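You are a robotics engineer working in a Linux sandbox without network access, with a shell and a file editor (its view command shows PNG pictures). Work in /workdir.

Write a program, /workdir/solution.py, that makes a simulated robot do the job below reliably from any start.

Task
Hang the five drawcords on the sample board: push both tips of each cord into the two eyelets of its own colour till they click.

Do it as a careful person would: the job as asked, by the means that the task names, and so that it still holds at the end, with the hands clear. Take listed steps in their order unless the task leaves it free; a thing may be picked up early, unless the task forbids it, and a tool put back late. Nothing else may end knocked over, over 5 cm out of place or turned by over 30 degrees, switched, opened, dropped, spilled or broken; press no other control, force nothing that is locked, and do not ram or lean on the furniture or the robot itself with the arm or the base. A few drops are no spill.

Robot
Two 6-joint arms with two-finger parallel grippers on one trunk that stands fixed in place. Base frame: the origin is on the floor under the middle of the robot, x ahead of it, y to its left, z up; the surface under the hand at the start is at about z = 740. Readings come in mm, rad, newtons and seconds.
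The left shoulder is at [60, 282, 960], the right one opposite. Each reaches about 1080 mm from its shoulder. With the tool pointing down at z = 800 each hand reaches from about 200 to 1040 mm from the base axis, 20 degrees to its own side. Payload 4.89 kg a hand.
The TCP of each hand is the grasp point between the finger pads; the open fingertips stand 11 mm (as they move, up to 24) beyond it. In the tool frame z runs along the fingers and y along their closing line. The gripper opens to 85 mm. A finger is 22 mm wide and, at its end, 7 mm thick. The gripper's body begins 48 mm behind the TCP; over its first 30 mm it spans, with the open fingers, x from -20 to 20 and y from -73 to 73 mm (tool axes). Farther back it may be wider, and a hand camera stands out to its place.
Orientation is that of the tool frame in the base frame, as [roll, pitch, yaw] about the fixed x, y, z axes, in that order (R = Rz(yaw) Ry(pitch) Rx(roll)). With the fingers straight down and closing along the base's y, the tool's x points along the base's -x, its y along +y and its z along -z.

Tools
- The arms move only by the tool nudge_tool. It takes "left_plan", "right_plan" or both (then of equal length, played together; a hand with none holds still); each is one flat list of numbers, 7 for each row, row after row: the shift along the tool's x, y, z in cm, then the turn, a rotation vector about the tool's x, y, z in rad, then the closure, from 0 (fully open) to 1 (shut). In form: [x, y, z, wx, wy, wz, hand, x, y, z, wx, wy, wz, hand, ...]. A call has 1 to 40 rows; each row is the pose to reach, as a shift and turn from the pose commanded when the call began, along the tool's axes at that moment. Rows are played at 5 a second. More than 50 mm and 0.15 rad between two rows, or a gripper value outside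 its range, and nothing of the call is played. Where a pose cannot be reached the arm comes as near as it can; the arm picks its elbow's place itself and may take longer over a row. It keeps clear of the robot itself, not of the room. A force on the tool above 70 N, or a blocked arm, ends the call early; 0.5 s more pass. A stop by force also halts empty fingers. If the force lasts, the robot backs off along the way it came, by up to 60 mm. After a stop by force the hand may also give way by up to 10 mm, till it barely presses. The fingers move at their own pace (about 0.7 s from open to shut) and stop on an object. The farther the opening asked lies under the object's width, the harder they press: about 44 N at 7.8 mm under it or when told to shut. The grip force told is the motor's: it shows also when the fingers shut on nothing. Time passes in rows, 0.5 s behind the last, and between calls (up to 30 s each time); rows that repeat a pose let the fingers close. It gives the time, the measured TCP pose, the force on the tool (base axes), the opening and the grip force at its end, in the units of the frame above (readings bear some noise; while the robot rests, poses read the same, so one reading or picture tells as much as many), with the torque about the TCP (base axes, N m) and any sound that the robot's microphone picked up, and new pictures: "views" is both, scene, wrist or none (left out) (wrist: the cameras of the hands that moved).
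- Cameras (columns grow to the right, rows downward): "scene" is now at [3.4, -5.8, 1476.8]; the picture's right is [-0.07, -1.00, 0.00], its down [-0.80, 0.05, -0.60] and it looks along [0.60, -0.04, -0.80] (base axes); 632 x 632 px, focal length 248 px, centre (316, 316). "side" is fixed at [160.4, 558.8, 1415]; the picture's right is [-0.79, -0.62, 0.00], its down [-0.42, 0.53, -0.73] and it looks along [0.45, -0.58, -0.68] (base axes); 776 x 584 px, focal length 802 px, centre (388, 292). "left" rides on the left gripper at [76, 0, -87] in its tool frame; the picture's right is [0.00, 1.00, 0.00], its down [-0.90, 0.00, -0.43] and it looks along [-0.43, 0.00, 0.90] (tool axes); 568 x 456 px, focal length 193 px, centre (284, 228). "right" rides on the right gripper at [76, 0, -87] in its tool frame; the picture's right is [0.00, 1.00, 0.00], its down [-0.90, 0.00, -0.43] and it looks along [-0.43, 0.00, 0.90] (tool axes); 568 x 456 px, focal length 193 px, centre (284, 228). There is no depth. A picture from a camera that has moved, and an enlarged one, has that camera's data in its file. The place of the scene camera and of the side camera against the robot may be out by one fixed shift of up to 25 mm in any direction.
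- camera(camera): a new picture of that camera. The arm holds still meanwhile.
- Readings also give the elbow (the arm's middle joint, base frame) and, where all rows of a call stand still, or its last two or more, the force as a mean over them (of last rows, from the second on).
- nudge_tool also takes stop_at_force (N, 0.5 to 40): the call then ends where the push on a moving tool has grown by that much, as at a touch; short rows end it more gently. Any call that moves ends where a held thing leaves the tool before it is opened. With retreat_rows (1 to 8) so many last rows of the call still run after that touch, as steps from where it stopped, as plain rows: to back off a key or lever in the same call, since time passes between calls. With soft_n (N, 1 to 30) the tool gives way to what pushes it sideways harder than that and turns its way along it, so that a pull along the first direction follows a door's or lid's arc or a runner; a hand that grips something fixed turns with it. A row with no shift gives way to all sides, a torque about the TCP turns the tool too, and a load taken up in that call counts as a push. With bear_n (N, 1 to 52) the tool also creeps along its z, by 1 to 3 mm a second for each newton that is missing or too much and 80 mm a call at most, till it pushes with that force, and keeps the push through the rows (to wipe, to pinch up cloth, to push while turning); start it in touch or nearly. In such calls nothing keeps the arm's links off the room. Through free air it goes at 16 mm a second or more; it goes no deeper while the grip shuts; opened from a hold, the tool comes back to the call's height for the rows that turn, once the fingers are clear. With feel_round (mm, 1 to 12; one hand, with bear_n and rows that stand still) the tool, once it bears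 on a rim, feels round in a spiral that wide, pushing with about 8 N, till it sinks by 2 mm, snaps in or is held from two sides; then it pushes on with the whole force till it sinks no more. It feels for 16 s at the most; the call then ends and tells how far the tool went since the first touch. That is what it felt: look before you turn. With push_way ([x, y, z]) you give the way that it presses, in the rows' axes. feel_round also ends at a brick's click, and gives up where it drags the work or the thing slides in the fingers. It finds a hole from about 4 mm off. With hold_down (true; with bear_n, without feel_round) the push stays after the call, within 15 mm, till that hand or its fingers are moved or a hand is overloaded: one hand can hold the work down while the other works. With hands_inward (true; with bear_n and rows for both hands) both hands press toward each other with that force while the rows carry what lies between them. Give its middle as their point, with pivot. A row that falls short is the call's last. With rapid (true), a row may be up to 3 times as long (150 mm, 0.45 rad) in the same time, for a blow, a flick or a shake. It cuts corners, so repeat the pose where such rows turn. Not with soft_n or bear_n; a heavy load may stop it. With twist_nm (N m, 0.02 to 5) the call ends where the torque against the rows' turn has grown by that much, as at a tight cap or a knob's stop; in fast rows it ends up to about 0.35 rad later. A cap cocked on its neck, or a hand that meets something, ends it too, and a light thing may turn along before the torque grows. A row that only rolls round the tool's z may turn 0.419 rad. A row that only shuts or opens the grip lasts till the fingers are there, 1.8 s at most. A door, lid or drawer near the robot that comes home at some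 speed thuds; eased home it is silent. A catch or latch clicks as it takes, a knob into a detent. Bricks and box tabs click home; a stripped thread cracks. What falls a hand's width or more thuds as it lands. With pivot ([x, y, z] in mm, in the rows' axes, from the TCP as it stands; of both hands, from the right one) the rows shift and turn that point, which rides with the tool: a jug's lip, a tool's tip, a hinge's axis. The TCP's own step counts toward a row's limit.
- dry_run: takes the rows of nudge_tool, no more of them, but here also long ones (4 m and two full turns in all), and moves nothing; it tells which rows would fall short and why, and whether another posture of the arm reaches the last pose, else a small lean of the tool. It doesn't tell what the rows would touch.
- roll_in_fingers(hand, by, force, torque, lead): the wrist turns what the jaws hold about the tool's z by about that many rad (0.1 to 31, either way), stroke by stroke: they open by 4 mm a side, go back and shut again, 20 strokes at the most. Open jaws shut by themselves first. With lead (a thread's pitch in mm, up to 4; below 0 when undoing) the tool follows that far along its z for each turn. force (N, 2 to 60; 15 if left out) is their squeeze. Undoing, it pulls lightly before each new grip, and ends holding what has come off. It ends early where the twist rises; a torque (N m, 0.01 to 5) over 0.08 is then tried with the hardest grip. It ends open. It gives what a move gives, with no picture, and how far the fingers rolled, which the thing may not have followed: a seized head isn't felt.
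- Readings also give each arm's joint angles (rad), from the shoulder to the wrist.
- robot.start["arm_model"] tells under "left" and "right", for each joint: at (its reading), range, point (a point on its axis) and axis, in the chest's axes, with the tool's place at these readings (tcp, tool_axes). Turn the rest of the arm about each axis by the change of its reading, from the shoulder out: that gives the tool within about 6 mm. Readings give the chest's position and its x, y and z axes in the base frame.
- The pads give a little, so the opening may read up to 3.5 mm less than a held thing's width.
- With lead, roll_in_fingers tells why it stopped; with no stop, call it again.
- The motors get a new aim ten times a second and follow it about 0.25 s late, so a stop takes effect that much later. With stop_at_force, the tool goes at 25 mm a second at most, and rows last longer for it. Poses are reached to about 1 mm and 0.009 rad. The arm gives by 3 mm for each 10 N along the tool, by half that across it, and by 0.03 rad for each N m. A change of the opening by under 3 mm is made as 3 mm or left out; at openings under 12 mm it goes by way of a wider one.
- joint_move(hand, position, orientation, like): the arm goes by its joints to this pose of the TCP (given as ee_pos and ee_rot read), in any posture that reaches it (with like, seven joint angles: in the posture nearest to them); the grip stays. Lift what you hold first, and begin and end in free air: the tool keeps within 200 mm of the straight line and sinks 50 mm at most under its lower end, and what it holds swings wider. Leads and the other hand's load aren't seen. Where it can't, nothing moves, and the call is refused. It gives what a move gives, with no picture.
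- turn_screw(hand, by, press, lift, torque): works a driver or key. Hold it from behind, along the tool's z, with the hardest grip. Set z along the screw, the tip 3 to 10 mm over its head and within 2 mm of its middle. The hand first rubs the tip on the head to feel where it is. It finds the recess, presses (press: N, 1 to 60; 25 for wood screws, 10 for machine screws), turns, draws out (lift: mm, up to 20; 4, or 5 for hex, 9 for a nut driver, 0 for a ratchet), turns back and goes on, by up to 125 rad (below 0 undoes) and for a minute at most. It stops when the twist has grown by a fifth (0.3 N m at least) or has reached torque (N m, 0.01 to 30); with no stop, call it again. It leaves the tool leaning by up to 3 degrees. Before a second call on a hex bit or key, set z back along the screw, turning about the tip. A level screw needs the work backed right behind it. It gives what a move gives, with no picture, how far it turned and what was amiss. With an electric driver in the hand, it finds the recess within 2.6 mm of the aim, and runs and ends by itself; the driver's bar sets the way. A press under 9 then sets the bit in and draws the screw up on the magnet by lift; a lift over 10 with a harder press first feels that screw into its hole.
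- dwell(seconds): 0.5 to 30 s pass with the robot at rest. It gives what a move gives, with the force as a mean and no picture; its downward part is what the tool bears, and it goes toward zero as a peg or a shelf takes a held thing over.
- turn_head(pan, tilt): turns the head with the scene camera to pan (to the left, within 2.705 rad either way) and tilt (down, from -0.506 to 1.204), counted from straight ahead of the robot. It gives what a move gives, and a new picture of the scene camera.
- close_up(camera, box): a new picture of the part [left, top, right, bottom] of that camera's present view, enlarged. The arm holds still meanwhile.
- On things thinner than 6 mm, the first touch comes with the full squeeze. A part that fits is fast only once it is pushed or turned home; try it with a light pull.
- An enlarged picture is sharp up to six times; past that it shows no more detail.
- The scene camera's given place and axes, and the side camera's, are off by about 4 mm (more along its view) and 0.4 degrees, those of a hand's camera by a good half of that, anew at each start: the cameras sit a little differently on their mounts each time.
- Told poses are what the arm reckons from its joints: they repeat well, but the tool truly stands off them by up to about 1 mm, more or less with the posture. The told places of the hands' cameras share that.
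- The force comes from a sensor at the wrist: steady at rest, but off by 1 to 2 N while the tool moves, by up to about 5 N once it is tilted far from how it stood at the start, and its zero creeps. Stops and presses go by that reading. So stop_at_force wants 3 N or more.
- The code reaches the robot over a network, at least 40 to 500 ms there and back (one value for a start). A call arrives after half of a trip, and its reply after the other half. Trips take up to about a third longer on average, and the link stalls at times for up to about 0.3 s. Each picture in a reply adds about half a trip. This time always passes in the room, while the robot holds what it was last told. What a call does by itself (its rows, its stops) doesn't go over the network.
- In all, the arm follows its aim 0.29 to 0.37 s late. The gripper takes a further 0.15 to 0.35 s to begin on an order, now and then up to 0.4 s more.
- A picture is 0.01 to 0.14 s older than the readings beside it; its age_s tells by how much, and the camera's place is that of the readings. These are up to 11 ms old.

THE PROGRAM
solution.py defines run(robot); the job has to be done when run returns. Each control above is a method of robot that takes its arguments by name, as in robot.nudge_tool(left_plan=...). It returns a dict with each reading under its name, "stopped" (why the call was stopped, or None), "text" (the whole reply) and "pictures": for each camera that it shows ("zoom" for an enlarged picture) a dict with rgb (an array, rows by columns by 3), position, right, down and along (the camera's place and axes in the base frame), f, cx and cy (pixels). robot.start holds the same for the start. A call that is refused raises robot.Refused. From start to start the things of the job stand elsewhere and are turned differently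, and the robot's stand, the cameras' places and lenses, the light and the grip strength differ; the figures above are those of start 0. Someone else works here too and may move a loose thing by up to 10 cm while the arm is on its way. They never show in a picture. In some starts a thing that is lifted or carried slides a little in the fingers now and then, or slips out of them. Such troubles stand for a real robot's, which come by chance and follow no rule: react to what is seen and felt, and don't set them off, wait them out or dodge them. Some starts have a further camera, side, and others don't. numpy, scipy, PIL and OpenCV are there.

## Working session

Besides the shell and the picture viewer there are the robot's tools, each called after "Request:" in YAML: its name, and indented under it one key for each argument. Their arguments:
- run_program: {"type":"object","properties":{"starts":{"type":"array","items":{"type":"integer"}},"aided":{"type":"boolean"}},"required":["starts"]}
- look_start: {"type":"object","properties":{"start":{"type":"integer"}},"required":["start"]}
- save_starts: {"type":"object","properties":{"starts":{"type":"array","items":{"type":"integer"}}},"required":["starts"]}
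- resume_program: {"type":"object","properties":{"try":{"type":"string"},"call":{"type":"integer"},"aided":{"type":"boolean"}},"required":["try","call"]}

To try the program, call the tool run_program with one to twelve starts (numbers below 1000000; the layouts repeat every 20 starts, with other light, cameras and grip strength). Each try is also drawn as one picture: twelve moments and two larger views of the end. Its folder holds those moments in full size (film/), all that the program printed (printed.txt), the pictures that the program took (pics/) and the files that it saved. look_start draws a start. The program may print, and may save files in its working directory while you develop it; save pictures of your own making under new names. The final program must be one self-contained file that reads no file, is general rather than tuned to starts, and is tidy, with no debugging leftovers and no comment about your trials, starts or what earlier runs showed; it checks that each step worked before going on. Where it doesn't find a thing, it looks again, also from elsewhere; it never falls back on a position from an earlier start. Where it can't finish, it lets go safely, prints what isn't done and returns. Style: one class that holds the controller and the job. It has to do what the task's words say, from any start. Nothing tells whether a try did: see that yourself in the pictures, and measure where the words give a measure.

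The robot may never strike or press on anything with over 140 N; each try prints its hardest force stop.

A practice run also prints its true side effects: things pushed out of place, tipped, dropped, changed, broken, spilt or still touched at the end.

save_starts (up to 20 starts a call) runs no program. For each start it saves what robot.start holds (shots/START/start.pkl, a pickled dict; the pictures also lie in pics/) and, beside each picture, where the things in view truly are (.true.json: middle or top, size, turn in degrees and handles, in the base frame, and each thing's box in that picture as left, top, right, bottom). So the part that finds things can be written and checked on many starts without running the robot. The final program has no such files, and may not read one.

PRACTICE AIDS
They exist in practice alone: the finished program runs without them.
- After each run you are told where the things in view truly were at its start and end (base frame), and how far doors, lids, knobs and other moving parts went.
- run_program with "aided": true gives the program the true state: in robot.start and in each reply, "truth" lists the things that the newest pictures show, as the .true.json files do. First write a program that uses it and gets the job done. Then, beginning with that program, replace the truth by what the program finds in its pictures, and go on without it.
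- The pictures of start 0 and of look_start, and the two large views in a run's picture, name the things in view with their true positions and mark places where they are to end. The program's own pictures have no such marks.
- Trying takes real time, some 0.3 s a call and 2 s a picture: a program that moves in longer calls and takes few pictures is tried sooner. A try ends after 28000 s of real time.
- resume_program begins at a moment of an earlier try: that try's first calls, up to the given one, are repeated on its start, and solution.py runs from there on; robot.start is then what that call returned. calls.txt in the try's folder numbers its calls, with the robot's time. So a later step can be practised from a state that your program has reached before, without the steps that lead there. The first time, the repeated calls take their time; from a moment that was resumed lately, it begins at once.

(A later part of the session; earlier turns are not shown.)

```bash
cd /workdir && wc -l hanger.py && sed -n 1,420p hanger.py
```

```text
1163 hanger.py
"""Hang the five drawcords on the sample board.

The robot maps the table with its hand cameras, does one step and maps it again. A step either lays a cord
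aside, or plugs a cord's first tip and leaves the second one lying in front of it, or plugs that second tip.
A kinked cord is combed straight in between, while it hangs by its first tip, and is pressed home again at the end.

Lengths are in mm and angles in rad. A spot is (x, y, yaw) on the table, a pose is (x, y, z, yaw, pitch, roll)
counted from fingers straight down, and a table map is an array with one cell for each square millimetre.
"""
from functools import cache
from types import SimpleNamespace

import cv2
import numpy as np
from scipy import ndimage
from scipy.optimize import least_squares
from scipy.spatial.transform import Rotation

COLOURS = ("red", "yellow", "blue", "white", "black")
RED, YELLOW, BLUE, WHITE, BLACK, BARE, OTHER, UNSEEN = range(8)

TABLE_Z = 740.0
MAP_ORIGIN, MAP_SHAPE = np.array([150.0, -550.0]), (950, 1100)
TIP_RADIUS, BARREL_LENGTH, PIN_LENGTH = 6.0, 28.0, 16.0
EYELET_PITCH, EYELET_HEIGHT = 40.0, 52.0
EYELETS = np.array([[0.0, (4.5 - k) * EYELET_PITCH, EYELET_HEIGHT] for k in range(10)])
BOARD_LENGTH, BOARD_DEPTH, BOARD_HEIGHT = 418.0, 25.0, 86.0
LOW, BULKY, TALL = 12.0, 60.0, 300.0  # heights assumed for cords, for other things, and for walls and stands
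LOOP_LENGTH, LOOP_WIDTH = 165.0, 90.0  # the strip that a hung cord takes before its eyelets
FREE_TIP = np.array([-175.0, -115.0])  # where the bend in a half-hung cord puts its free tip, from the left eyelet
COMB_END = np.array([-310.0, -140.0])  # where combing a half-hung cord ends, from its eyelet

SIDES = {"left": 1, "right": -1}
ARM_AXIS, ARM_OFFSET, ARM_SPAN = np.array([60.0, 420.0]), 134.0, 803.0
WRIST_AHEAD, WRIST_LEVEL, WRIST_RANGE = 100.0, 718.0, 2.98
WORK_WIDTH = 340.0  # how far to its own side a hand works
DOWN = np.diag([-1.0, 1.0, -1.0])
FINGER_SIDE, FINGER_PAD, FINGER_END = 11.0, 1.5, 8.0
FINGER_LENGTH = 24.0  # from the TCP to the ends of nearly shut fingers
CLEAR_OF_FINGERS = 0.04  # the slope in a hand's picture below which the fingers may show
WIDE, LOOSE = 0.48, 0.65  # closures: as wide as the next eyelet allows, and letting a bent cord run through
AJAR, SNUG, SHUT = 0.75, 0.82, 1.0  # closures: well clear of a barrel, just clear of it, and gripping
HOLD_BACK = 14.0  # from the front of a barrel to where it is gripped
SLANT = 1.4  # run over drop when a cord is laid down: enough to keep it drawn out
HOVER_Z, CARRY_Z, SURVEY_Z = 880.0, 1090.0, 1120.0
MAX_STEPS, MAX_IDLE = 70, 3


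def partner(hand):
    return "left" if hand == "right" else "right"


def turn(yaw):
    """Rotation by yaw about the vertical."""
    return Rotation.from_euler("z", yaw).as_matrix()


def lattice(*axes):
    """All combinations of the given coordinates, as an array of points."""
    return np.stack(np.meshgrid(*axes, indexing="ij"), axis=-1).astype(float)


def patch(along, across, step=1.0):
    """Points that fill a rectangle given by its two (low, high) ranges."""
    return lattice(*(np.arange(low, high + 0.01, step) for low, high in (along, across))).reshape(-1, 2)


def placed(spot, local):
    """Base-frame places of points given in the level frame of a spot (x, y, yaw); heights count from the table."""
    local = np.asarray(local, float)
    size = local.shape[-1]
    return local @ turn(spot[2])[:size, :size].T + (spot[0], spot[1], TABLE_Z)[:size]


def disc(radius):
    return cv2.getStructuringElement(cv2.MORPH_ELLIPSE, (2 * radius + 1,) * 2)


def grown(mask, radius):
    return cv2.dilate(mask.astype(np.uint8), disc(radius)) > 0


def opened(mask, radius):
    return cv2.morphologyEx(mask.astype(np.uint8), cv2.MORPH_OPEN, disc(radius)) > 0


def sample(grid, places):
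    """A table map's values at base-frame places."""
    cells = np.rint(places[..., :2] - MAP_ORIGIN).astype(int)
    return grid[cells[..., 0].clip(0, MAP_SHAPE[0] - 1), cells[..., 1].clip(0, MAP_SHAPE[1] - 1)]


def outline(corners):
    """A table map that is true within the hull of the given places."""
    cells = np.rint(corners[..., 1::-1] - MAP_ORIGIN[::-1]).astype(np.int32).reshape(-1, 2)
    return cv2.fillConvexPoly(np.zeros(MAP_SHAPE, np.uint8), cv2.convexHull(cells), 1) > 0


def view_of(picture):
    """A picture with its camera's place, its axes as columns, its focal length and its centre pixel."""
    return SimpleNamespace(
        rgb=picture["rgb"], position=np.array(picture["position"], float),
        axes=np.column_stack([picture[name] for name in ("right", "down", "along")]),
        f=picture["f"], centre=np.array([picture["cx"], picture["cy"]]) - 0.5)


def project(view, points):
    """Pixel (column, row) of base-frame points."""
    local = (points - view.position) @ view.axes
    return view.centre + view.f * local[..., :2] / np.maximum(local[..., 2:], 1.0)


def rectify(view, image, points):
    """The image's values at a 2-D lattice of base-frame points; NaN outside the picture."""
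    pixels = project(view, points).astype(np.float32)
    return cv2.remap(image, pixels[..., 0], pixels[..., 1], cv2.INTER_LINEAR, borderValue=(np.nan,) * 3)


def log_colours(rgb):
    """Log brightness, log red/green and log blue/green of each pixel; glare takes the hue of its bright rim."""
    log = np.log(cv2.GaussianBlur(rgb.astype(np.float32), (0, 0), 0.7) + 4.0)
    hue = np.dstack([log[..., 0] - log[..., 1], log[..., 2] - log[..., 1]])
    glare = rgb.max(axis=-1) > 250
    weight = np.where(glare, 1e-5, np.exp(4.0 * (log.max(axis=-1) - 5.5)))
    rim = cv2.GaussianBlur(hue * weight[..., None], (0, 0), 3.0) / cv2.GaussianBlur(weight, (0, 0), 3.0)[..., None]
    return np.dstack([log[..., 1], np.where(glare[..., None], rim, hue)])


def tints_of(rgb, usual_wood):
    """Each pixel's log colour relative to the wood around it, given how this camera shows the table."""
    tints = log_colours(rgb)
    brown = (abs(tints - usual_wood)[..., 1:] < (0.18, 0.22)).all(axis=-1)
    overall = np.median(tints[brown], axis=0) if brown.any() else usual_wood
    wood = overall
    for _ in range(3):
        weight = (abs(tints - wood) < (0.7, 0.1, 0.1)).all(axis=-1)[..., None].astype(np.float32)
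        wood = ((cv2.blur(tints * weight, (61, 61)) + 0.02 * overall)
                / (cv2.blur(weight, (61, 61))[..., None] + 0.02))
    sheen = ((wood - usual_wood) @ (0.0, -1.0, 1.0)).clip(0.0, 0.3)  # it pales the wood, but not what lies on it
    return tints - wood + sheen[..., None].astype(np.float32) * np.float32((0.0, -0.25, 0.25))


def classify(tints):
    """A colour, BARE, OTHER or UNSEEN for each tint."""
    light, red, blue = np.moveaxis(tints, -1, 0)
    cool = blue - red
    return np.select(
        [np.isnan(light), (blue < -0.25) & (light > 0.0), red > 0.17, cool > 0.95,
         (cool > 0.3) & (blue > 0.14) & (light > 0.4), (cool > 0.27) & (light <= 0.4), light > 0.6],
        [UNSEEN, YELLOW, RED, BLUE, WHITE, BLACK, OTHER], BARE).astype(np.uint8)


def steepest(places, slope):
    """Where a slope peaks, to a fraction of a step."""
    peak = int(np.argmax(slope))
    near = slice(max(peak - 6, 0), peak + 7)
    return np.average(places[near], weights=np.maximum(slope[near] - 0.4 * slope[peak], 0.0) + 1e-9)


def mount_error(view, tcp, axes, opening):
    """How far a hand camera truly sits from its told place (tool axes), from the open fingers' grey sides."""
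    image = np.log(view.rgb.astype(np.float32) + 4.0)
    edge = opening / 2 + FINGER_PAD
    across, along = edge + np.arange(-8.0, 8.0, 0.1), FINGER_END + np.arange(-9.0, 9.0, 0.1)
    middle = np.arange(-12.0, -4.0, 0.5)

    def brightness(y, z):
        return rectify(view, image, tcp + lattice([FINGER_SIDE], y, z)[0] @ axes.T).mean(axis=-1)

    sides, ends = [], []
    for sign in (1, -1):
        rim, side, link = (np.nan_to_num(brightness(sign * (across + shift), middle).mean(axis=1))
                           for shift in (0.0, 2.5, 6.5))
        inner = steepest(across, ndimage.gaussian_filter1d(rim, 2.5, order=1) * (side - link).clip(0.0))
        contrast = (brightness(sign * (inner + np.arange(0.5, 2.0, 0.2)), along).mean(axis=0)
                    - brightness(sign * (inner - np.arange(0.4, 1.0, 0.2)), along).mean(axis=0))
        sides.append(sign * inner)
        ends.append(steepest(along, -ndimage.gaussian_filter1d(contrast.clip(0.0), 3.0, order=1)))
    if abs(ends[0] - ends[1]) > 2.5:
        return None
    told = (view.position - tcp) @ axes
    seen = np.array([FINGER_SIDE, np.mean(sides), np.mean(ends)])
    scale = 2 * edge / (sides[0] - sides[1])
    return np.array([FINGER_SIDE, 0.0, FINGER_END]) + scale * (told - seen) - told


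def find_panels(view):
    """The board's rough spot and its colours from left to right, or None where the view shows no such row."""
    labels = classify(view.tints).astype(np.float32)
    marks = np.vstack([lattice([0.0], [-30, 0, 30], [42, 58]).reshape(-1, 3),
                       lattice([5.0, 20.0], [-32, 32], [BOARD_HEIGHT]).reshape(-1, 3)])
    marks = marks + lattice([0.0], np.arange(2, -3, -1) * 2 * EYELET_PITCH, [0.0]).reshape(5, 1, 3)
    places = patch((450, 950), (-250, 250), 5.0)
    best, found = 2.8, None
    for yaw in np.radians(np.arange(-24, 25, 4)):
        points = np.pad(places, ((0, 0), (0, 1)))[:, None] + placed((0, 0, yaw), marks.reshape(-1, 3))
        pixels = project(view, points).astype(np.float32)
        seen = cv2.remap(labels, pixels[..., 0], pixels[..., 1], cv2.INTER_NEAREST, borderValue=UNSEEN)
        shares = np.stack([(seen.reshape(len(places), 5, -1) == colour).mean(axis=2) for colour in range(5)], axis=2)
        order = shares.argmax(axis=2)
        scores = shares.max(axis=2).sum(axis=1) * (np.sort(order, axis=1) == range(5)).all(axis=1)
        index = int(scores.argmax())
        if scores[index] > best:
            best, found = scores[index], (np.append(places[index], yaw), order[index].tolist())
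    return found


def fit_eyelets(view, board):
    """The board's spot that puts its ten eyelets where the view shows dark holes in metal rings, or None."""
    image = np.log(view.rgb.astype(np.float32) + 4.0)
    radius = np.linalg.norm(lattice(*[np.arange(-7.0, 7.1, 0.5)] * 2), axis=-1)
    ring = ((radius > 3.0) & (radius < 5.5)).astype(np.float32)
    hole = (radius < 2.0).astype(np.float32)
    for window in (16.0, 4.0):
        offsets = lattice([0.0], *[np.arange(-window - 7, window + 7.1, 0.5)] * 2)[0]
        pixels = []
        for eyelet in EYELETS:
            points = placed(board, eyelet + offsets)
            seen = np.nan_to_num(rectify(view, image, points).min(axis=-1))
            mean = cv2.filter2D(seen, -1, ring / ring.sum())
            spread = np.sqrt(np.abs(cv2.filter2D(seen ** 2, -1, ring / ring.sum()) - mean ** 2))
            match = (mean - spread - cv2.filter2D(seen, -1, hole / hole.sum()))[14:-14, 14:-14]
            pixels.append(project(view, points[14:-14, 14:-14].reshape(-1, 3)[match.argmax()]))
        fit = least_squares(lambda s: (project(view, placed(s[:3], EYELETS + (0, 0, s[3]))) - pixels).ravel(),
                            np.append(board, 0.0), loss="cauchy", x_scale=(1, 1, 0.005, 1))
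        board = fit.x[:3]
    agreeing = np.linalg.norm(fit.fun.reshape(-1, 2), axis=1) < 2.0
    return board if agreeing.sum() >= 8 and abs(fit.x[3]) < 5.0 else None


def table_edge(view, board):
    """Where the table ends before the board: the first sharp line that runs across the view."""
    along = np.arange(-600.0, -300.0)
    tints = rectify(view, view.tints, placed(board, lattice(along, np.arange(-300.0, 300.0, 3.0), [0.0])[:, :, 0]))
    change = np.linalg.norm(tints[6:] - tints[:-6], axis=-1)
    sharp = (change > 0.2).sum(axis=1) > 0.45 * np.maximum(np.isfinite(change).sum(axis=1), 60)
    return along[3:-3][sharp].max() if sharp.any() else along[0]


def behind_board(camera, board):
    """A table map of what the board covers or hides from a camera at this place, at the tips' height."""
    rays = placed(board, lattice([-2.0, BOARD_DEPTH + 5], [-BOARD_LENGTH / 2 - 3, BOARD_LENGTH / 2 + 3],
                                 [0.0, BOARD_HEIGHT + 4]).reshape(-1, 3)) - camera
    return outline(camera + rays * (TABLE_Z + TIP_RADIUS - camera[2]) / rays[:, 2:])


def table_labels(view, board):
    """A table map of what the view shows at the tips' height, with the board and what it hides left unseen."""
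    cells = lattice(*(low + np.arange(size) for low, size in zip(MAP_ORIGIN, MAP_SHAPE)), [TABLE_Z + TIP_RADIUS])
    tints = rectify(view, view.tints, cells[:, :, 0])
    labels = classify(tints)
    neutral = (labels == WHITE) | (labels == BLACK)
    neutral_near_blue = neutral & grown(labels == BLUE, 1)
    neutral &= ~neutral_near_blue
    light = cv2.GaussianBlur(np.where(neutral, tints[..., 0] - 0.33, 0.0), (0, 0), 1.5)
    labels[neutral] = np.where(light[neutral] > 0.0, WHITE, BLACK)
    labels[neutral_near_blue] = BLUE
    labels[(labels == OTHER) & grown(labels == YELLOW, 3)] = YELLOW
    labels[behind_board(view.position, board)] = UNSEEN
    return labels


def find_tips(mask):
    """Up to two spots (x, y, yaw) of the fronts of the tip barrels in one cord's mask, best first."""
    parts = ((1.0, patch((-19, -1), (-4, 4), 2.0)), (0.3, patch((-24, -21), (-2, 2), 2.0)),
             (-0.3, patch((-19, -1), (8, 10), 2.0)), (-0.3, patch((-19, -1), (-10, -8), 2.0)),
             (-0.2, patch((1, 3), (4, 6))), (-0.2, patch((1, 3), (-6, -4))),
             (-0.1, patch((-28, -25), (5, 7))), (-0.1, patch((-28, -25), (-7, -5))),
             (-0.15, patch((19, 29), (-3, 3), 2.0)), (0.3, patch((-2, -1), (-5, 5))))
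    shape = np.vstack([points for _, points in parts]) + (10.0, 0.0)
    weights = np.concatenate([np.full(len(points), weight / len(points)) for weight, points in parts])
    tail = lattice(np.arange(-19.0, -35.0, -3.0), np.linspace(-1, 1, 13))
    tail[..., 1] *= 0.5 * -tail[..., 0] - 7.0
    middles = np.argwhere(cv2.erode(mask.astype(np.uint8), disc(4))) + MAP_ORIGIN
    if not len(middles):
        return []
    yaws = np.radians(np.arange(-180, 180, 4))
    scores = np.stack([sample(mask, middles[:, None] + placed((0, 0, yaw), shape)) @ weights
                       + 0.4 * sample(mask, middles[:, None, None] + placed((0, 0, yaw), tail)).any(axis=2).mean(axis=1)
                       for yaw in yaws], axis=1)
    tips = []
    while len(tips) < 2 and scores.max() > 1.55:
        middle, yaw = np.unravel_index(scores.argmax(), scores.shape)
        near = np.linalg.norm(middles - middles[middle], axis=1)
        good = (scores - scores.max() + 0.06).clip(0.0) * (near < 4)[:, None] * (np.cos(yaws - yaws[yaw]) > 0.9)
        heading = np.angle(good.sum(axis=0) @ np.exp(1j * yaws))
        front = good.sum(axis=1) @ middles / good.sum() + placed((0, 0, heading), (10.0, 0.0))
        tips.append(np.append(front, heading))
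        scores[(abs((middles - middles[middle]) @ turn(heading)[:2, :2]) < (18, 8)).all(axis=1)] = 0.0
    return tips


def depth_gauge(view, mask, place):
    """A function that tells how far inside a picture's mask the points near a place are seen, in mm."""
    depths = ndimage.distance_transform_edt(mask) - ndimage.distance_transform_edt(~mask)
    depths = ndimage.gaussian_filter(depths, 1.5) * ((place - view.position) @ view.axes[:, 2]) / view.f
    return lambda points: ndimage.map_coordinates(depths.T, np.moveaxis(project(view, points), -1, 0), order=1, cval=-9)


def fit_tip(views, colour, spot):
    """The tip near a spot whose outline fits all the views: its grip point's x, y, z, its yaw and its tilt, or None."""
    place = placed(spot, (0.0, 0.0, TIP_RADIUS))
    gauges = [depth_gauge(view, np.isin(classify(view.tints), (colour, WHITE, BLACK, OTHER)), place) for view in views]
    ring = [(5 * np.cos(angle), 5 * np.sin(angle)) for angle in np.arange(8) * np.pi / 4]
    # Points on the barrel's axis and rim, on the cord and the pin, and beyond; with the depths that count, and weights.
    marks = np.array([(x, 0, 0, -9, min(6.5, 16.5 + 0.5 * x, 3 - 0.6 * x), 0.11) for x in range(-26, 0, 3)]
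                     + [(-1.5, *side, -3, 0.7, 0.25) for side in ring]
                     + [(x, 0, 0, -2, 1.3, 0.12) for x in (-31, -29, 5, 8, 11, 14)]
                     + [(21, *side, -3.5, 0, -0.05) for side in ring])

    def merit(tips):
        axes = Rotation.from_euler("YZ", tips[:, :2:-1] * (1, -1)).as_matrix()
        points = tips[:, None, :3] + (marks[:, :3] + (HOLD_BACK, 0, 0)) @ axes
        fits = [gauge(points).clip(marks[:, 3], marks[:, 4]) @ marks[:, 5] for gauge in gauges]
        return np.mean(fits, axis=0) - 0.3 * (TABLE_Z - points[:, marks[:, 5] > 0, 2].min(axis=1)).clip(0.0)

    middles = placed(spot, lattice(*[np.arange(-24, 25, 2)] * 2, np.arange(6, 40, 2)).reshape(-1, 3))
    middles = middles[np.argsort(-np.min([gauge(middles) for gauge in gauges], axis=0))[:80]]
    angles = np.radians(lattice(np.arange(0, 360, 12), np.arange(-72, 73, 12)).reshape(-1, 2))
    tips = np.hstack([np.repeat(middles, len(angles), axis=0), np.tile(angles, (len(middles), 1))])
    random = np.random.default_rng(0)
    for keep, spread in ((1000, 1.5), (300, 1.0), (50, 0.7), (10, 0.4), (3, 0.2)):
        tips = np.repeat(tips[np.argsort(-merit(tips))[:keep]], 12000 // keep, axis=0)
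        tips += spread * random.normal(size=tips.shape) * (1.0, 1.0, 1.0, 0.08, 0.08)
    merits = merit(tips)
    return tips[merits.argmax()] if merits.max() > 7.0 else None


def heading(hand, place):
    """The tool's yaw at which the wrist stands in the middle of its range."""
    x, y = place[:2] - ARM_AXIS * (1, SIDES[hand])
    return np.arctan2(y, x) + SIDES[hand] * np.arcsin(ARM_OFFSET / np.hypot(x, y))


def wrist_yaw(hand, spot):
    """The yaw nearest to the spot's that the wrist can take there."""
    middle = heading(hand, spot)
    return middle + np.clip((spot[2] - middle + np.pi) % (2 * np.pi) - np.pi, -WRIST_RANGE, WRIST_RANGE)


def longest_reach(z):
    """How far from its first axis an arm holds the tool upright at this height."""
    return np.hypot(np.sqrt(ARM_SPAN ** 2 - (z - WRIST_LEVEL) ** 2) + WRIST_AHEAD, ARM_OFFSET)


def reaches(hand, places, leeway=0.0):
    """Whether the hand can work at these places, clear of the trunk, the resting hand and the walls."""
    x, y = places[..., 0], places[..., 1] * SIDES[hand]
    radius = np.hypot(x - ARM_AXIS[0], y - ARM_AXIS[1])
    return ((radius > 330.0) & (radius < longest_reach(TABLE_Z + BULKY))
            & (y > -140.0 - leeway) & (y < WORK_WIDTH + leeway / 2))


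def upright(hand, place, z, yaw):
    """The pose with the fingers straight down over a place, or as near to it as the arm's length and wrist allow."""
    axis = ARM_AXIS * (1, SIDES[hand])
    arm = place[:2] - axis
    place = axis + arm * min(1.0, longest_reach(z) / np.linalg.norm(arm))
    middle = heading(hand, place)
    return np.array([*place, z, np.clip(yaw, middle - WRIST_RANGE, middle + WRIST_RANGE), 0.0, 0.0])


def tool_axes(pose):
    return Rotation.from_euler("ZYX", pose[3:]).as_matrix() @ DOWN


@cache
def hand_hull(thickness):
    """Points on the underside of a hand that stands on the table, with its fingers round something this thick."""
    inner = thickness / 2 + 3.0
    parts = ((patch((-7, 13), (inner, 19), 2.0), 0.0), (patch((-7, 13), (-19, -inner), 2.0), 0.0),
             (patch((-16, 16), (-44, 44), 4.0), 30.0), (patch((-24, 24), (-68, 68), 4.0), 72.0),
             (patch((-104, 48), (-48, 48), 8.0), 96.0), (patch((-32, 32), (-80, 80), 8.0), 96.0))
    return np.vstack([np.column_stack([points, np.full(len(points), height)]) for points, height in parts])


def hand_fits(heights, spot, thickness, pitch=0.0):
    """Whether the hand can come down at a spot round something this thick without meeting anything."""
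    hull = Rotation.from_euler("ZY", (spot[2], pitch)).apply(hand_hull(thickness).copy())
    return (sample(heights, spot[:2] + hull[:, :2]) > hull[:, 2].clip(0.0)).sum() <= 3


def find_cord(mask):
    """The most cord-like group of cells in one colour's mask, or None."""
    count, groups = cv2.connectedComponents(grown(mask, 10).astype(np.uint8))
    thick = np.bincount(groups[opened(mask, 4)], minlength=count)
    thin = np.bincount(groups[mask], minlength=count) - thick
    scores = (thin + 2 * np.minimum(thick, 600)) * (thin > 0.5 * thick) * (thin > 300)
    return mask & (groups == scores.argmax()) if scores.any() else None


def find_barrels(cord):
    """The middles of a cord's thick parts, the largest first."""
    _, _, sizes, middles = cv2.connectedComponentsWithStats(opened(cord, 4).astype(np.uint8))
    return middles[1:, ::-1][np.argsort(-sizes[1:, cv2.CC_STAT_AREA])] + MAP_ORIGIN


def is_folded(cord, spot):
    """Whether the cord turns sharply aside behind the barrel that lies at this spot."""
    fan = lattice(np.arange(-18.0, -43.0, -3.0), np.linspace(-1, 1, 21))
    fan[..., 1] *= 0.5 * fan[..., 0]
    return sample(cord, placed(spot, fan)).any(axis=1).mean() < 0.6


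def pinch_spots(cord):
    """Spots along a cord's bare stretches, those farthest from its tips first."""
    barrels = opened(cord, 4)
    depth = cv2.GaussianBlur(cord.astype(np.float32), (0, 0), 1.5)
    places = np.argwhere((depth > 0.6) & ~grown(barrels, 14))[::3] + MAP_ORIGIN
    yaws = np.radians(np.arange(0, 180, 10))
    line = patch((-11, 11), (0, 0))
    along = np.stack([sample(depth, places[:, None] + placed((0, 0, yaw), line)).mean(axis=1) for yaw in yaws], axis=1)
    if not len(places):
        return np.zeros((0, 3))
    merit = 60.0 * along.max(axis=1)
    if barrels.any():
        merit += sample(ndimage.distance_transform_edt(~barrels), places).clip(0.0, 125.0)
    order = [index for index in np.argsort(-merit) if along[index].max() > 0.5]
    return np.column_stack([places, yaws[along.argmax(axis=1)]])[order]
```

```bash
cd /workdir && sed -n 420,800p hanger.py
```

```text
class CordHanger:
    """Drives the two arms and hangs the cords. A step that goes wrong raises RuntimeError."""

    def __init__(self, robot):
        self.robot = robot
        self.readings = robot.start
        self.closure = dict.fromkeys(SIDES, 0.0)
        self.mount = {hand: np.zeros(3) for hand in SIDES}
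        self.lens = {hand: self.lens_of(hand, robot.start["pictures"][hand]) for hand in SIDES}
        self.snapped = False
        self.board = None
        self.edge = None  # where the table ends, in the board's frame
        self.order = []  # the colours along the board, from left to right
        self.labels = np.full(MAP_SHAPE, UNSEEN, np.uint8)
        self.heights = np.zeros(MAP_SHAPE)
        self.cords = {}  # the cells of each cord that is not hung yet
        self.filled = set()  # the eyelets with a tip in them, as last seen
        self.clicked = set()  # those whose tip was heard to go home
        self.strained = set()  # those whose cord has been pulled on
        self.grip_z = TABLE_Z + FINGER_LENGTH  # the TCP's height when the held thing lay on the table
        self.tilt = 0.0  # how far the held tip points upward when the fingers point straight down
        self.refuge = None  # the spot where a held tip is to be put back if its step fails
        self.misses = []  # the spots where a grasp failed
        self.target = None  # the colour that is being hung
        self.laid = set()  # the colours that were laid aside since a first tip was last taken
        self.unruly = set()  # the colours whose cords may be kinked, so that their tips need not lie flat
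        self.balks = 0  # how often in a row a tip has failed to click
        self.idle = 0  # how many surveys in a row have shown no cord that can be taken
        self.combs = [0] * len(COLOURS)  # how often each cord has been combed since its first tip was plugged

    # Motion

    def pose(self, hand):
        position = np.array(self.readings[hand + "_ee_pos"])
        angles = Rotation.from_matrix(self.axes(hand) @ DOWN).as_euler("ZYX")
        middle = heading(hand, position)
        return np.array([*position, middle + (angles[0] - middle + np.pi) % (2 * np.pi) - np.pi, *angles[1:]])

    def axes(self, hand):
        return Rotation.from_euler("xyz", self.readings[hand + "_ee_rot"]).as_matrix()

    def opening(self, hand):
        return self.readings[hand + "_gripper_width"]

    def holds(self, hand):
        return self.closure[hand] == SHUT and self.opening(hand) > 1.5

    def heard(self, sound):
        return any(line.startswith("heard") and sound in line for line in self.readings["text"].splitlines())

    def play(self, rows, **options):
        """Play up to 40 poses for each hand in one call."""
        plans = {}
        for hand, poses in rows.items():
            position, axes = self.pose(hand)[:3], self.axes(hand)
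            plans[hand + "_plan"] = [
                float(value) for pose in poses for value in (
                    *((pose[:3] - position) @ axes / 10.0),
                    *Rotation.from_matrix(axes.T @ tool_axes(pose)).as_rotvec(), self.closure[hand])]
        self.readings = self.robot.nudge_tool(**plans, **options)
        self.snapped |= self.heard("snap")
        if self.heard("pop") and self.target is not None:
            self.clicked -= set(self.eyelets_of(self.target))

    def rows_through(self, hand, path, step):
        rows = [self.pose(hand)]
        for pose in path:
            change = pose - rows[-1]
            count = int(max(np.linalg.norm(change[:3]) / step, np.linalg.norm(change[3:]) / 0.12)) + 1
            rows += list(np.linspace(rows[-1], pose, count + 1)[1:])
        return rows[1:]

    def move(self, paths, step=40.0):
        """Take the hands together through their lists of poses, at most step mm a row."""
        rows = {hand: self.rows_through(hand, path, step) for hand, path in paths.items() if path}
        length = max(map(len, rows.values()), default=0)
        rows = {hand: poses + poses[-1:] * (length - len(poses)) for hand, poses in rows.items()}
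        for first in range(0, length, 40):
            part = {hand: poses[first:first + 40] for hand, poses in rows.items()}
            self.play(part)
            if self.readings["stopped"]:
                raise RuntimeError(f"a move was stopped: {self.readings['stopped']}")
            if any(np.linalg.norm(self.pose(hand)[:3] - poses[-1][:3]) > 12.0 for hand, poses in part.items()):
                raise RuntimeError("a hand fell short of where it was sent")

    def feel(self, hand, pose, force, step=3.0):
        """Go slowly toward a pose; true if a touch ended the move."""
        self.play({hand: self.rows_through(hand, [pose], step)[:40]}, stop_at_force=force)
        return bool(self.readings["stopped"])

    def set_fingers(self, hand, closure):
        self.closure[hand] = closure
        self.play({hand: [self.pose(hand)]})

    def rise(self, hand, z):
        """The way straight up to a height."""
        pose = self.pose(hand)
        levels = np.linspace(pose[2], z, max(int(np.ceil((z - pose[2] - 3.0) / 80.0)), 0) + 1)[1:]
        return [upright(hand, pose, level, pose[3]) for level in levels]

    def rest(self, hand):
        """The way to where a hand waits while the other works."""
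        return self.rise(hand, HOVER_Z) + [np.array([470.0, 330.0 * SIDES[hand], SURVEY_Z, 0.0, 0.0, 0.0])]

    # Seeing

    def lens_of(self, hand, picture):
        """A hand camera's full view in the tool frame, and the colour in which it shows the table."""
        view, axes = view_of(picture), self.axes(hand)
        table = lattice(np.arange(450, 680, 5), np.arange(-250, 250, 5), [TABLE_Z])[:, :, 0]
        view.wood = np.nanmedian(rectify(view, log_colours(view.rgb), table), axis=(0, 1))
        view.position, view.axes = (view.position - self.readings[hand + "_ee_pos"]) @ axes, axes.T @ view.axes
        return view

    def look(self, hand, points, with_fingers=False):
        """A hand camera's view, enlarged to take in the given points."""
        lens, axes = self.lens[hand], self.axes(hand)
        pixels = project(lens, (points.reshape(-1, 3) - self.pose(hand)[:3]) @ axes)
        rows, columns = lens.rgb.shape[:2]
        pixels = pixels.clip(0, (columns, rows if with_fingers else lens.centre[1] + CLEAR_OF_FINGERS * lens.f))
        box = [int(value) for value in (*pixels.min(axis=0), *pixels.max(axis=0))]
        view = view_of(self.robot.close_up(camera=hand, box=box)["pictures"]["zoom"])
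        view.position += axes @ self.mount[hand]
        view.tints = tints_of(view.rgb, lens.wood)
        view.tints[max(int(view.centre[1] + CLEAR_OF_FINGERS * view.f), 0):] = np.nan
        return view

    def calibrate(self, hand):
        """Find where the hand's camera truly sits, from the open fingers."""
        for _ in range(4):
            tcp, axes = self.pose(hand)[:3], self.axes(hand)
            view = self.look(hand, tcp + lattice([FINGER_SIDE], [-56, 56], [-18, 22]) @ axes.T, with_fingers=True)
            error = mount_error(view, tcp, axes, self.opening(hand))
            if error is not None:
                self.mount[hand] = error
                return
            self.move({hand: [self.pose(hand) - (30.0, 0, 0, 0, 0, 0)]})

    def locate_board(self):
        """Find the board from high up, then measure it by its eyelets from near by."""
        for hand, x, y in (("right", 500, -20), ("left", 500, 60), ("right", 440, -120), ("left", 600, 0)):
            self.move({other: self.rest(other) for other in SIDES})
            self.move({hand: [np.array([x, y, 1060.0, 0.0, -0.45, 0.0])]})
            found = find_panels(self.look(hand, lattice([520, 950], [-380, 380], [TABLE_Z, TABLE_Z + BOARD_HEIGHT])))
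            if found is None:
                continue
            rough, self.order = found
            self.move({hand: [np.array([*placed(rough, (-140.0, 0.0, 170.0)), rough[2], -0.65, 0.0])]})
            view = self.look(hand, placed(rough, lattice([0.0], [-230, 230], [0.0, BOARD_HEIGHT])))
            self.board = fit_eyelets(view, rough)
            if self.board is not None:
                return
        raise RuntimeError("the sample board was not found")

    def map_area(self, hand, along, across):
        """Look at a rectangle given in the board's frame and enter it in the table map."""
        view = self.look(hand, placed(self.board, lattice(along, across, [0.0, EYELET_HEIGHT])))
        self.enter(view, outline(placed(self.board, lattice(along, across))))
        return view

    def enter(self, view, area):
        labels = table_labels(view, self.board)
        fresh = (labels != UNSEEN) & (area | (self.labels == UNSEEN))
        self.labels[fresh] = labels[fresh]

    def stand_over(self, along, lean):
        """Bring both cameras over the table; after a survey that led to nothing, to other places."""
        along, across = along - 25.0 * self.idle, 170.0 + 25.0 * self.idle
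        self.move({hand: self.rise(hand, HOVER_Z) + [
            np.array([*placed(self.board, (along, across * side)), SURVEY_Z, self.board[2], -lean, 0.0])]
            for hand, side in SIDES.items()})

    def survey(self):
        """Map the table before the board, and behind it too if a cord is missing, and see which eyelets are filled."""
        self.labels[:] = UNSEEN
        expected, self.filled = self.filled | self.clicked, set()
        self.stand_over(-140.0, -0.25)
        views = [self.map_area(hand, (-510, -230), (0, 380 * side)) for hand, side in SIDES.items()]
        if self.edge is None:
            self.edge = max(table_edge(view, self.board) for view in views)
        self.stand_over(-140.0, 0.1)
        for hand, side in SIDES.items():
            view = self.map_area(hand, (-230, 50), (0, 380 * side))
            self.filled |= {k for k in range(len(EYELETS))
                            if EYELETS[k, 1] * side > 0 and self.shows_tip(view, k, k in expected)}
        self.clicked &= self.filled
        self.read_map()
        if any(colour not in self.cords or not find_tips(self.cords[colour]) for colour in self.pending()):
            self.stand_over(-20.0, 0.35)
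            for hand, side in SIDES.items():
                self.map_area(hand, (20, 320), (0, 340 * side))
            self.read_map()

    def shows_tip(self, view, eyelet, expected):
        """Whether the view shows a barrel in an eyelet: a part of one that is expected, else all of it, distinctly."""
        area = lattice(np.arange(-20.0, -9.0), np.arange(-17.0, 18.0), [0.0])[:, :, 0]
        labels = classify(rectify(view, view.tints, placed(self.board, EYELETS[eyelet] + area)))
        coloured, aside = labels == self.order[eyelet // 2], abs(area[..., 1])
        barrel, background = coloured[aside <= 3].mean(), coloured[aside >= 11].mean()
        return barrel > 0.35 if expected else barrel > 0.8 and background < 0.3

    def read_map(self):
        """Work out from the table map where the loose cords lie and how high things stand."""
        self.labels[self.strip((-900, self.edge), (-900, 900))] = UNSEEN
        taken = (self.labels != BARE) & (self.labels != UNSEEN)
        bulky = grown(opened(~opened(~taken, 1), 13), 7)
        self.heights = np.where(opened(taken, 1), LOW, 0.0)
        self.heights[bulky] = BULKY
        wide = opened(bulky | (self.labels == UNSEEN), 35)
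        self.heights[bulky & wide & self.strip((BOARD_DEPTH + 40, 900), (-900, 900))] = TALL
        for eyelet in self.filled:
            self.heights[self.strip((-70, 0), EYELETS[eyelet, 1] + (-TIP_RADIUS, TIP_RADIUS))] = BULKY
        self.heights[self.strip((0, BOARD_DEPTH), (-BOARD_LENGTH / 2, BOARD_LENGTH / 2))] = BOARD_HEIGHT
        cords = {colour: find_cord((self.labels == colour) & ~bulky) for colour in self.pending()}
        self.cords = {colour: cord for colour, cord in cords.items() if cord is not None}

    # Planning

    def strip(self, along, across):
        """A table map of a rectangle given in the board's frame."""
        return outline(placed(self.board, lattice(along, across)))

    def eyelets_of(self, colour):
        """The colour's left and right eyelet."""
        return 2 * self.order.index(colour), 2 * self.order.index(colour) + 1

    def pending(self):
        return [colour for colour in self.order if not self.clicked.issuperset(self.eyelets_of(colour))]

    def is_anchored(self, colour):
        return not self.filled.isdisjoint(self.eyelets_of(colour))

    def lane(self, colour):
        """A table map of where the colour's cord will hang."""
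        middle = EYELETS[list(self.eyelets_of(colour)), 1].mean()
        return self.strip((-LOOP_LENGTH, 0), (middle - LOOP_WIDTH / 2, middle + LOOP_WIDTH / 2))

    def comb_line(self, eyelet):
        """Where the cord leaves a tip in this eyelet, and where combing it ends."""
        root, end = placed(self.board, EYELETS[eyelet, :2] + [(-BARREL_LENGTH, 0.0), COMB_END])
        return root, np.maximum(end, (0.0, -WORK_WIDTH))

    def room(self, colour):
        """A table map of what hanging the colour takes: its lane, and the way to where its free tip comes down."""
        left, right = self.eyelets_of(colour)
        if colour in self.unruly:
            return self.lane(colour) | grown(outline(np.array([self.comb_line(left), self.comb_line(right)])), 35)
        along, across = EYELETS[left, :2] + FREE_TIP
        return self.lane(colour) | self.strip((along - 50, along + 50), (across - 45, across + 50))

    def hands_for(self, colour):
        """The hands that reach the colour's eyelets, the nearer one first."""
        eyelets = placed(self.board, EYELETS[list(self.eyelets_of(colour))])
        hands = sorted(SIDES, key=lambda hand: -SIDES[hand] * eyelets[:, 1].mean())
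        return [hand for hand in hands if reaches(hand, eyelets).all()] or hands[:1]

    def grasps(self, colour, hand, by_tip):
        """The spots where the hand can take a cord by a tip, or else by its bare length, best first."""
        cord = self.cords.get(colour)
        if cord is None:
            return []
        if not by_tip:
            spots = [spot + (0, 0, flip) for spot in pinch_spots(cord)
                     for flip in ((0, np.pi) if np.cos(spot[2]) > 0 else (np.pi, 0))]
        elif self.combs[colour]:
            spots = [np.append(middle, self.board[2]) for middle in find_barrels(cord)]
        else:
            spots = [np.append(placed(tip, (-HOLD_BACK - 2.0, 0.0)), tip[2]) for tip in find_tips(cord)]
        heights = self.heights_beside(colour) if by_tip and colour in self.unruly else self.heights
        spots = [np.append(spot[:2], wrist_yaw(hand, spot)) for spot in spots
                 if reaches(hand, spot) and self.misses_at(spot) < 2]
        return [spot for spot in spots if hand_fits(heights, spot, 2 * TIP_RADIUS if by_tip else 8.0)]

    def misses_at(self, spot):
        return sum(np.linalg.norm(spot[:2] - miss[:2]) < 10.0 for miss in self.misses)

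    def heights_beside(self, colour):
        """How high things stand, but for this cord."""
        return np.where(grown(self.cords[colour], 8) & (self.heights == LOW), 0.0, self.heights)

    def tip_grasps(self, colour):
        """Each (hand, spot) that takes one of the cord's tips and can bring it to its eyelet."""
        return [(hand, spot) for hand in self.hands_for(colour) for spot in self.grasps(colour, hand, True)]

    def lies_under(self, colour):
        """The cords that seem to lie across this one: it shows in pieces and they touch it."""
        cord = self.cords[colour]
        _, pieces = cv2.connectedComponents(cord.astype(np.uint8))
        if (np.bincount(pieces[cord]) > 100).sum() < 2:
            return set()
        near = grown(cord, 2)
        return {other for other, cells in self.cords.items() if other != colour and (cells & near).sum() > 10}

    def in_the_way(self, colour):
        """The loose cords that lie in a colour's room or across its cord, the uppermost first."""
        room = self.room(colour)
        others = {other for other, cells in self.cords.items() if other != colour and (cells & room).sum() > 40}
        others = {other for other in others | self.lies_under(colour) if not self.is_anchored(other)}
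        return sorted(others, key=lambda other: len(self.lies_under(other)))

    def bends_right(self, colour, spot):
        """Whether the cord lies to the right of this tip, as it does for the tip that belongs on the left."""
        cells = (np.argwhere(self.cords[colour]) + MAP_ORIGIN - spot[:2]) @ turn(spot[2])[:2, :2]
        return cells[:, 1].sum() < 0.0

    def folds_right(self, colour, spot):
        """Whether the cord leaves the barrel at this spot toward the right."""
        beside = patch((-24, -4), (8, 22))
        left, right = (sample(self.cords[colour], placed(spot, beside * (1, side))).sum() for side in (1, -1))
        return right >= left

    def parking_spot(self, colour, hand):
        """The cost and the best place to lay a cord aside: the spot of its middle, with the yaw toward its tips."""
        pending = self.pending()
        cost = 6.0 * grown((self.heights > 0) & ~grown(self.cords[colour], 3), 10)
        barred = grown((self.heights > LOW) | (self.labels == UNSEEN), 25) | self.strip((-70, 900), (-900, 900))
        cost += 100.0 * barred
        for other in self.order:
            if other not in pending:
                cost += 30.0 * grown(self.lane(other), 15)
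            elif pending.index(other) < pending.index(colour):
                cost += (40.0 if other == self.target else 3.0) * grown(self.room(other), 10)
        places = placed(self.board, patch((-460, -80), (-340, 340), 15.0))
        places = places[reaches(hand, places)]
        shape = np.vstack([patch((-10, 50), (-60, 60), 10.0), patch((60, 170), (-95, 95), 10.0)])
        brink = self.strip((-900, self.edge + 15.0), (-900, 900))
        options = []
        for yaw in self.board[2] + np.radians(np.arange(0, 360, 30)):
            left_tips = places + placed((0, 0, yaw), (130, 70))
            flipped_tips = places[:, None] + placed((0, 0, yaw), [(-140, -70), (-140, 70)])
            total = (sample(cost, places[:, None] + placed((0, 0, yaw), shape)).mean(axis=1)
                     + 0.3 * sample(cost, places[:, None] + placed((0, 0, yaw), shape + (50, 0))).mean(axis=1)
                     + 5.0 * ~np.any([reaches(owner, left_tips) for owner in self.hands_for(colour)], axis=0)
                     + 50.0 * ~reaches(hand, places + placed((0, 0, yaw), (SLANT * 170, 0)))
                     + 50.0 * sample(brink, flipped_tips).any(axis=1)
                     + 0.1 * (1.0 - np.cos(yaw - self.board[2])))
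            options.append((total.min(), np.append(places[total.argmin()], yaw)))
        return min(options, key=lambda option: option[0])

    # Handling

    def aim(self, hand, colour, spot, by_tip):
        """Hover over a spot and look from near by, till the hand stands over a place where it can take the cord."""
        self.move({partner(hand): self.rest(partner(hand)),
                   hand: [upright(hand, spot, z, spot[2]) for z in (HOVER_Z + 100.0, HOVER_Z)]})
        for _ in range(3):
            window = placed(spot, lattice([-90, 40], [-75, 75], [0.0]))
            area = outline(window)
            self.enter(self.look(hand, window), area)
            self.read_map()
            self.cords[colour] = np.where(area, self.labels == colour, self.cords.get(colour, False))
            spots = [seen for seen in self.grasps(colour, hand, by_tip) if sample(area, seen)
                     and np.linalg.norm(seen[:2] - spot[:2]) < 50.0 and abs(seen[2] - spot[2]) < 1.2]
            if not spots:
                break
            for seen in spots:
                if np.linalg.norm(seen[:2] - spot[:2]) < 12.0 and abs(seen[2] - spot[2]) < 0.3:
                    return seen
            spot = spots[0]
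            self.move({hand: [upright(hand, spot, HOVER_Z, spot[2])]})
        raise RuntimeError(f"the {COLOURS[colour]} cord can't be taken where it was seen")

    def sight(self, hand, colour, spot):
        """Look at a tip from above and from the sides; gives the spot to take it, its height there and its tilt."""
        walls = np.where(self.heights > BOARD_HEIGHT, self.heights, 0.0)

        def serves(pose):
            camera = pose[:3] + tool_axes(pose) @ self.lens[hand].position
            return (reaches(hand, pose, leeway=40.0) and hand_fits(walls, pose[[0, 1, 3]], 0.0)
                    and (pose[:2] - spot[:2]) @ turn(spot[2])[:2, 0] > -8.0
                    and not sample(grown(behind_board(camera, self.board), 20), spot))

        views = []
        for stands in (((0, -160), (100, -140), (0, -90)), ((0, 0), (100, 0)), ((0, 160), (100, 140), (0, 90))):
            pose = next(filter(serves, (upright(hand, at, HOVER_Z, spot[2]) for at in placed(spot, stands))), None)
            if pose is not None:
                over = [] if views else [upright(hand, pose, HOVER_Z + 100.0, spot[2])]
                self.move({partner(hand): self.rest(partner(hand)), hand: over + [pose]})
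                views.append(self.look(hand, placed(spot, lattice([-55, 55], [-55, 55], [0, 40]))))
```

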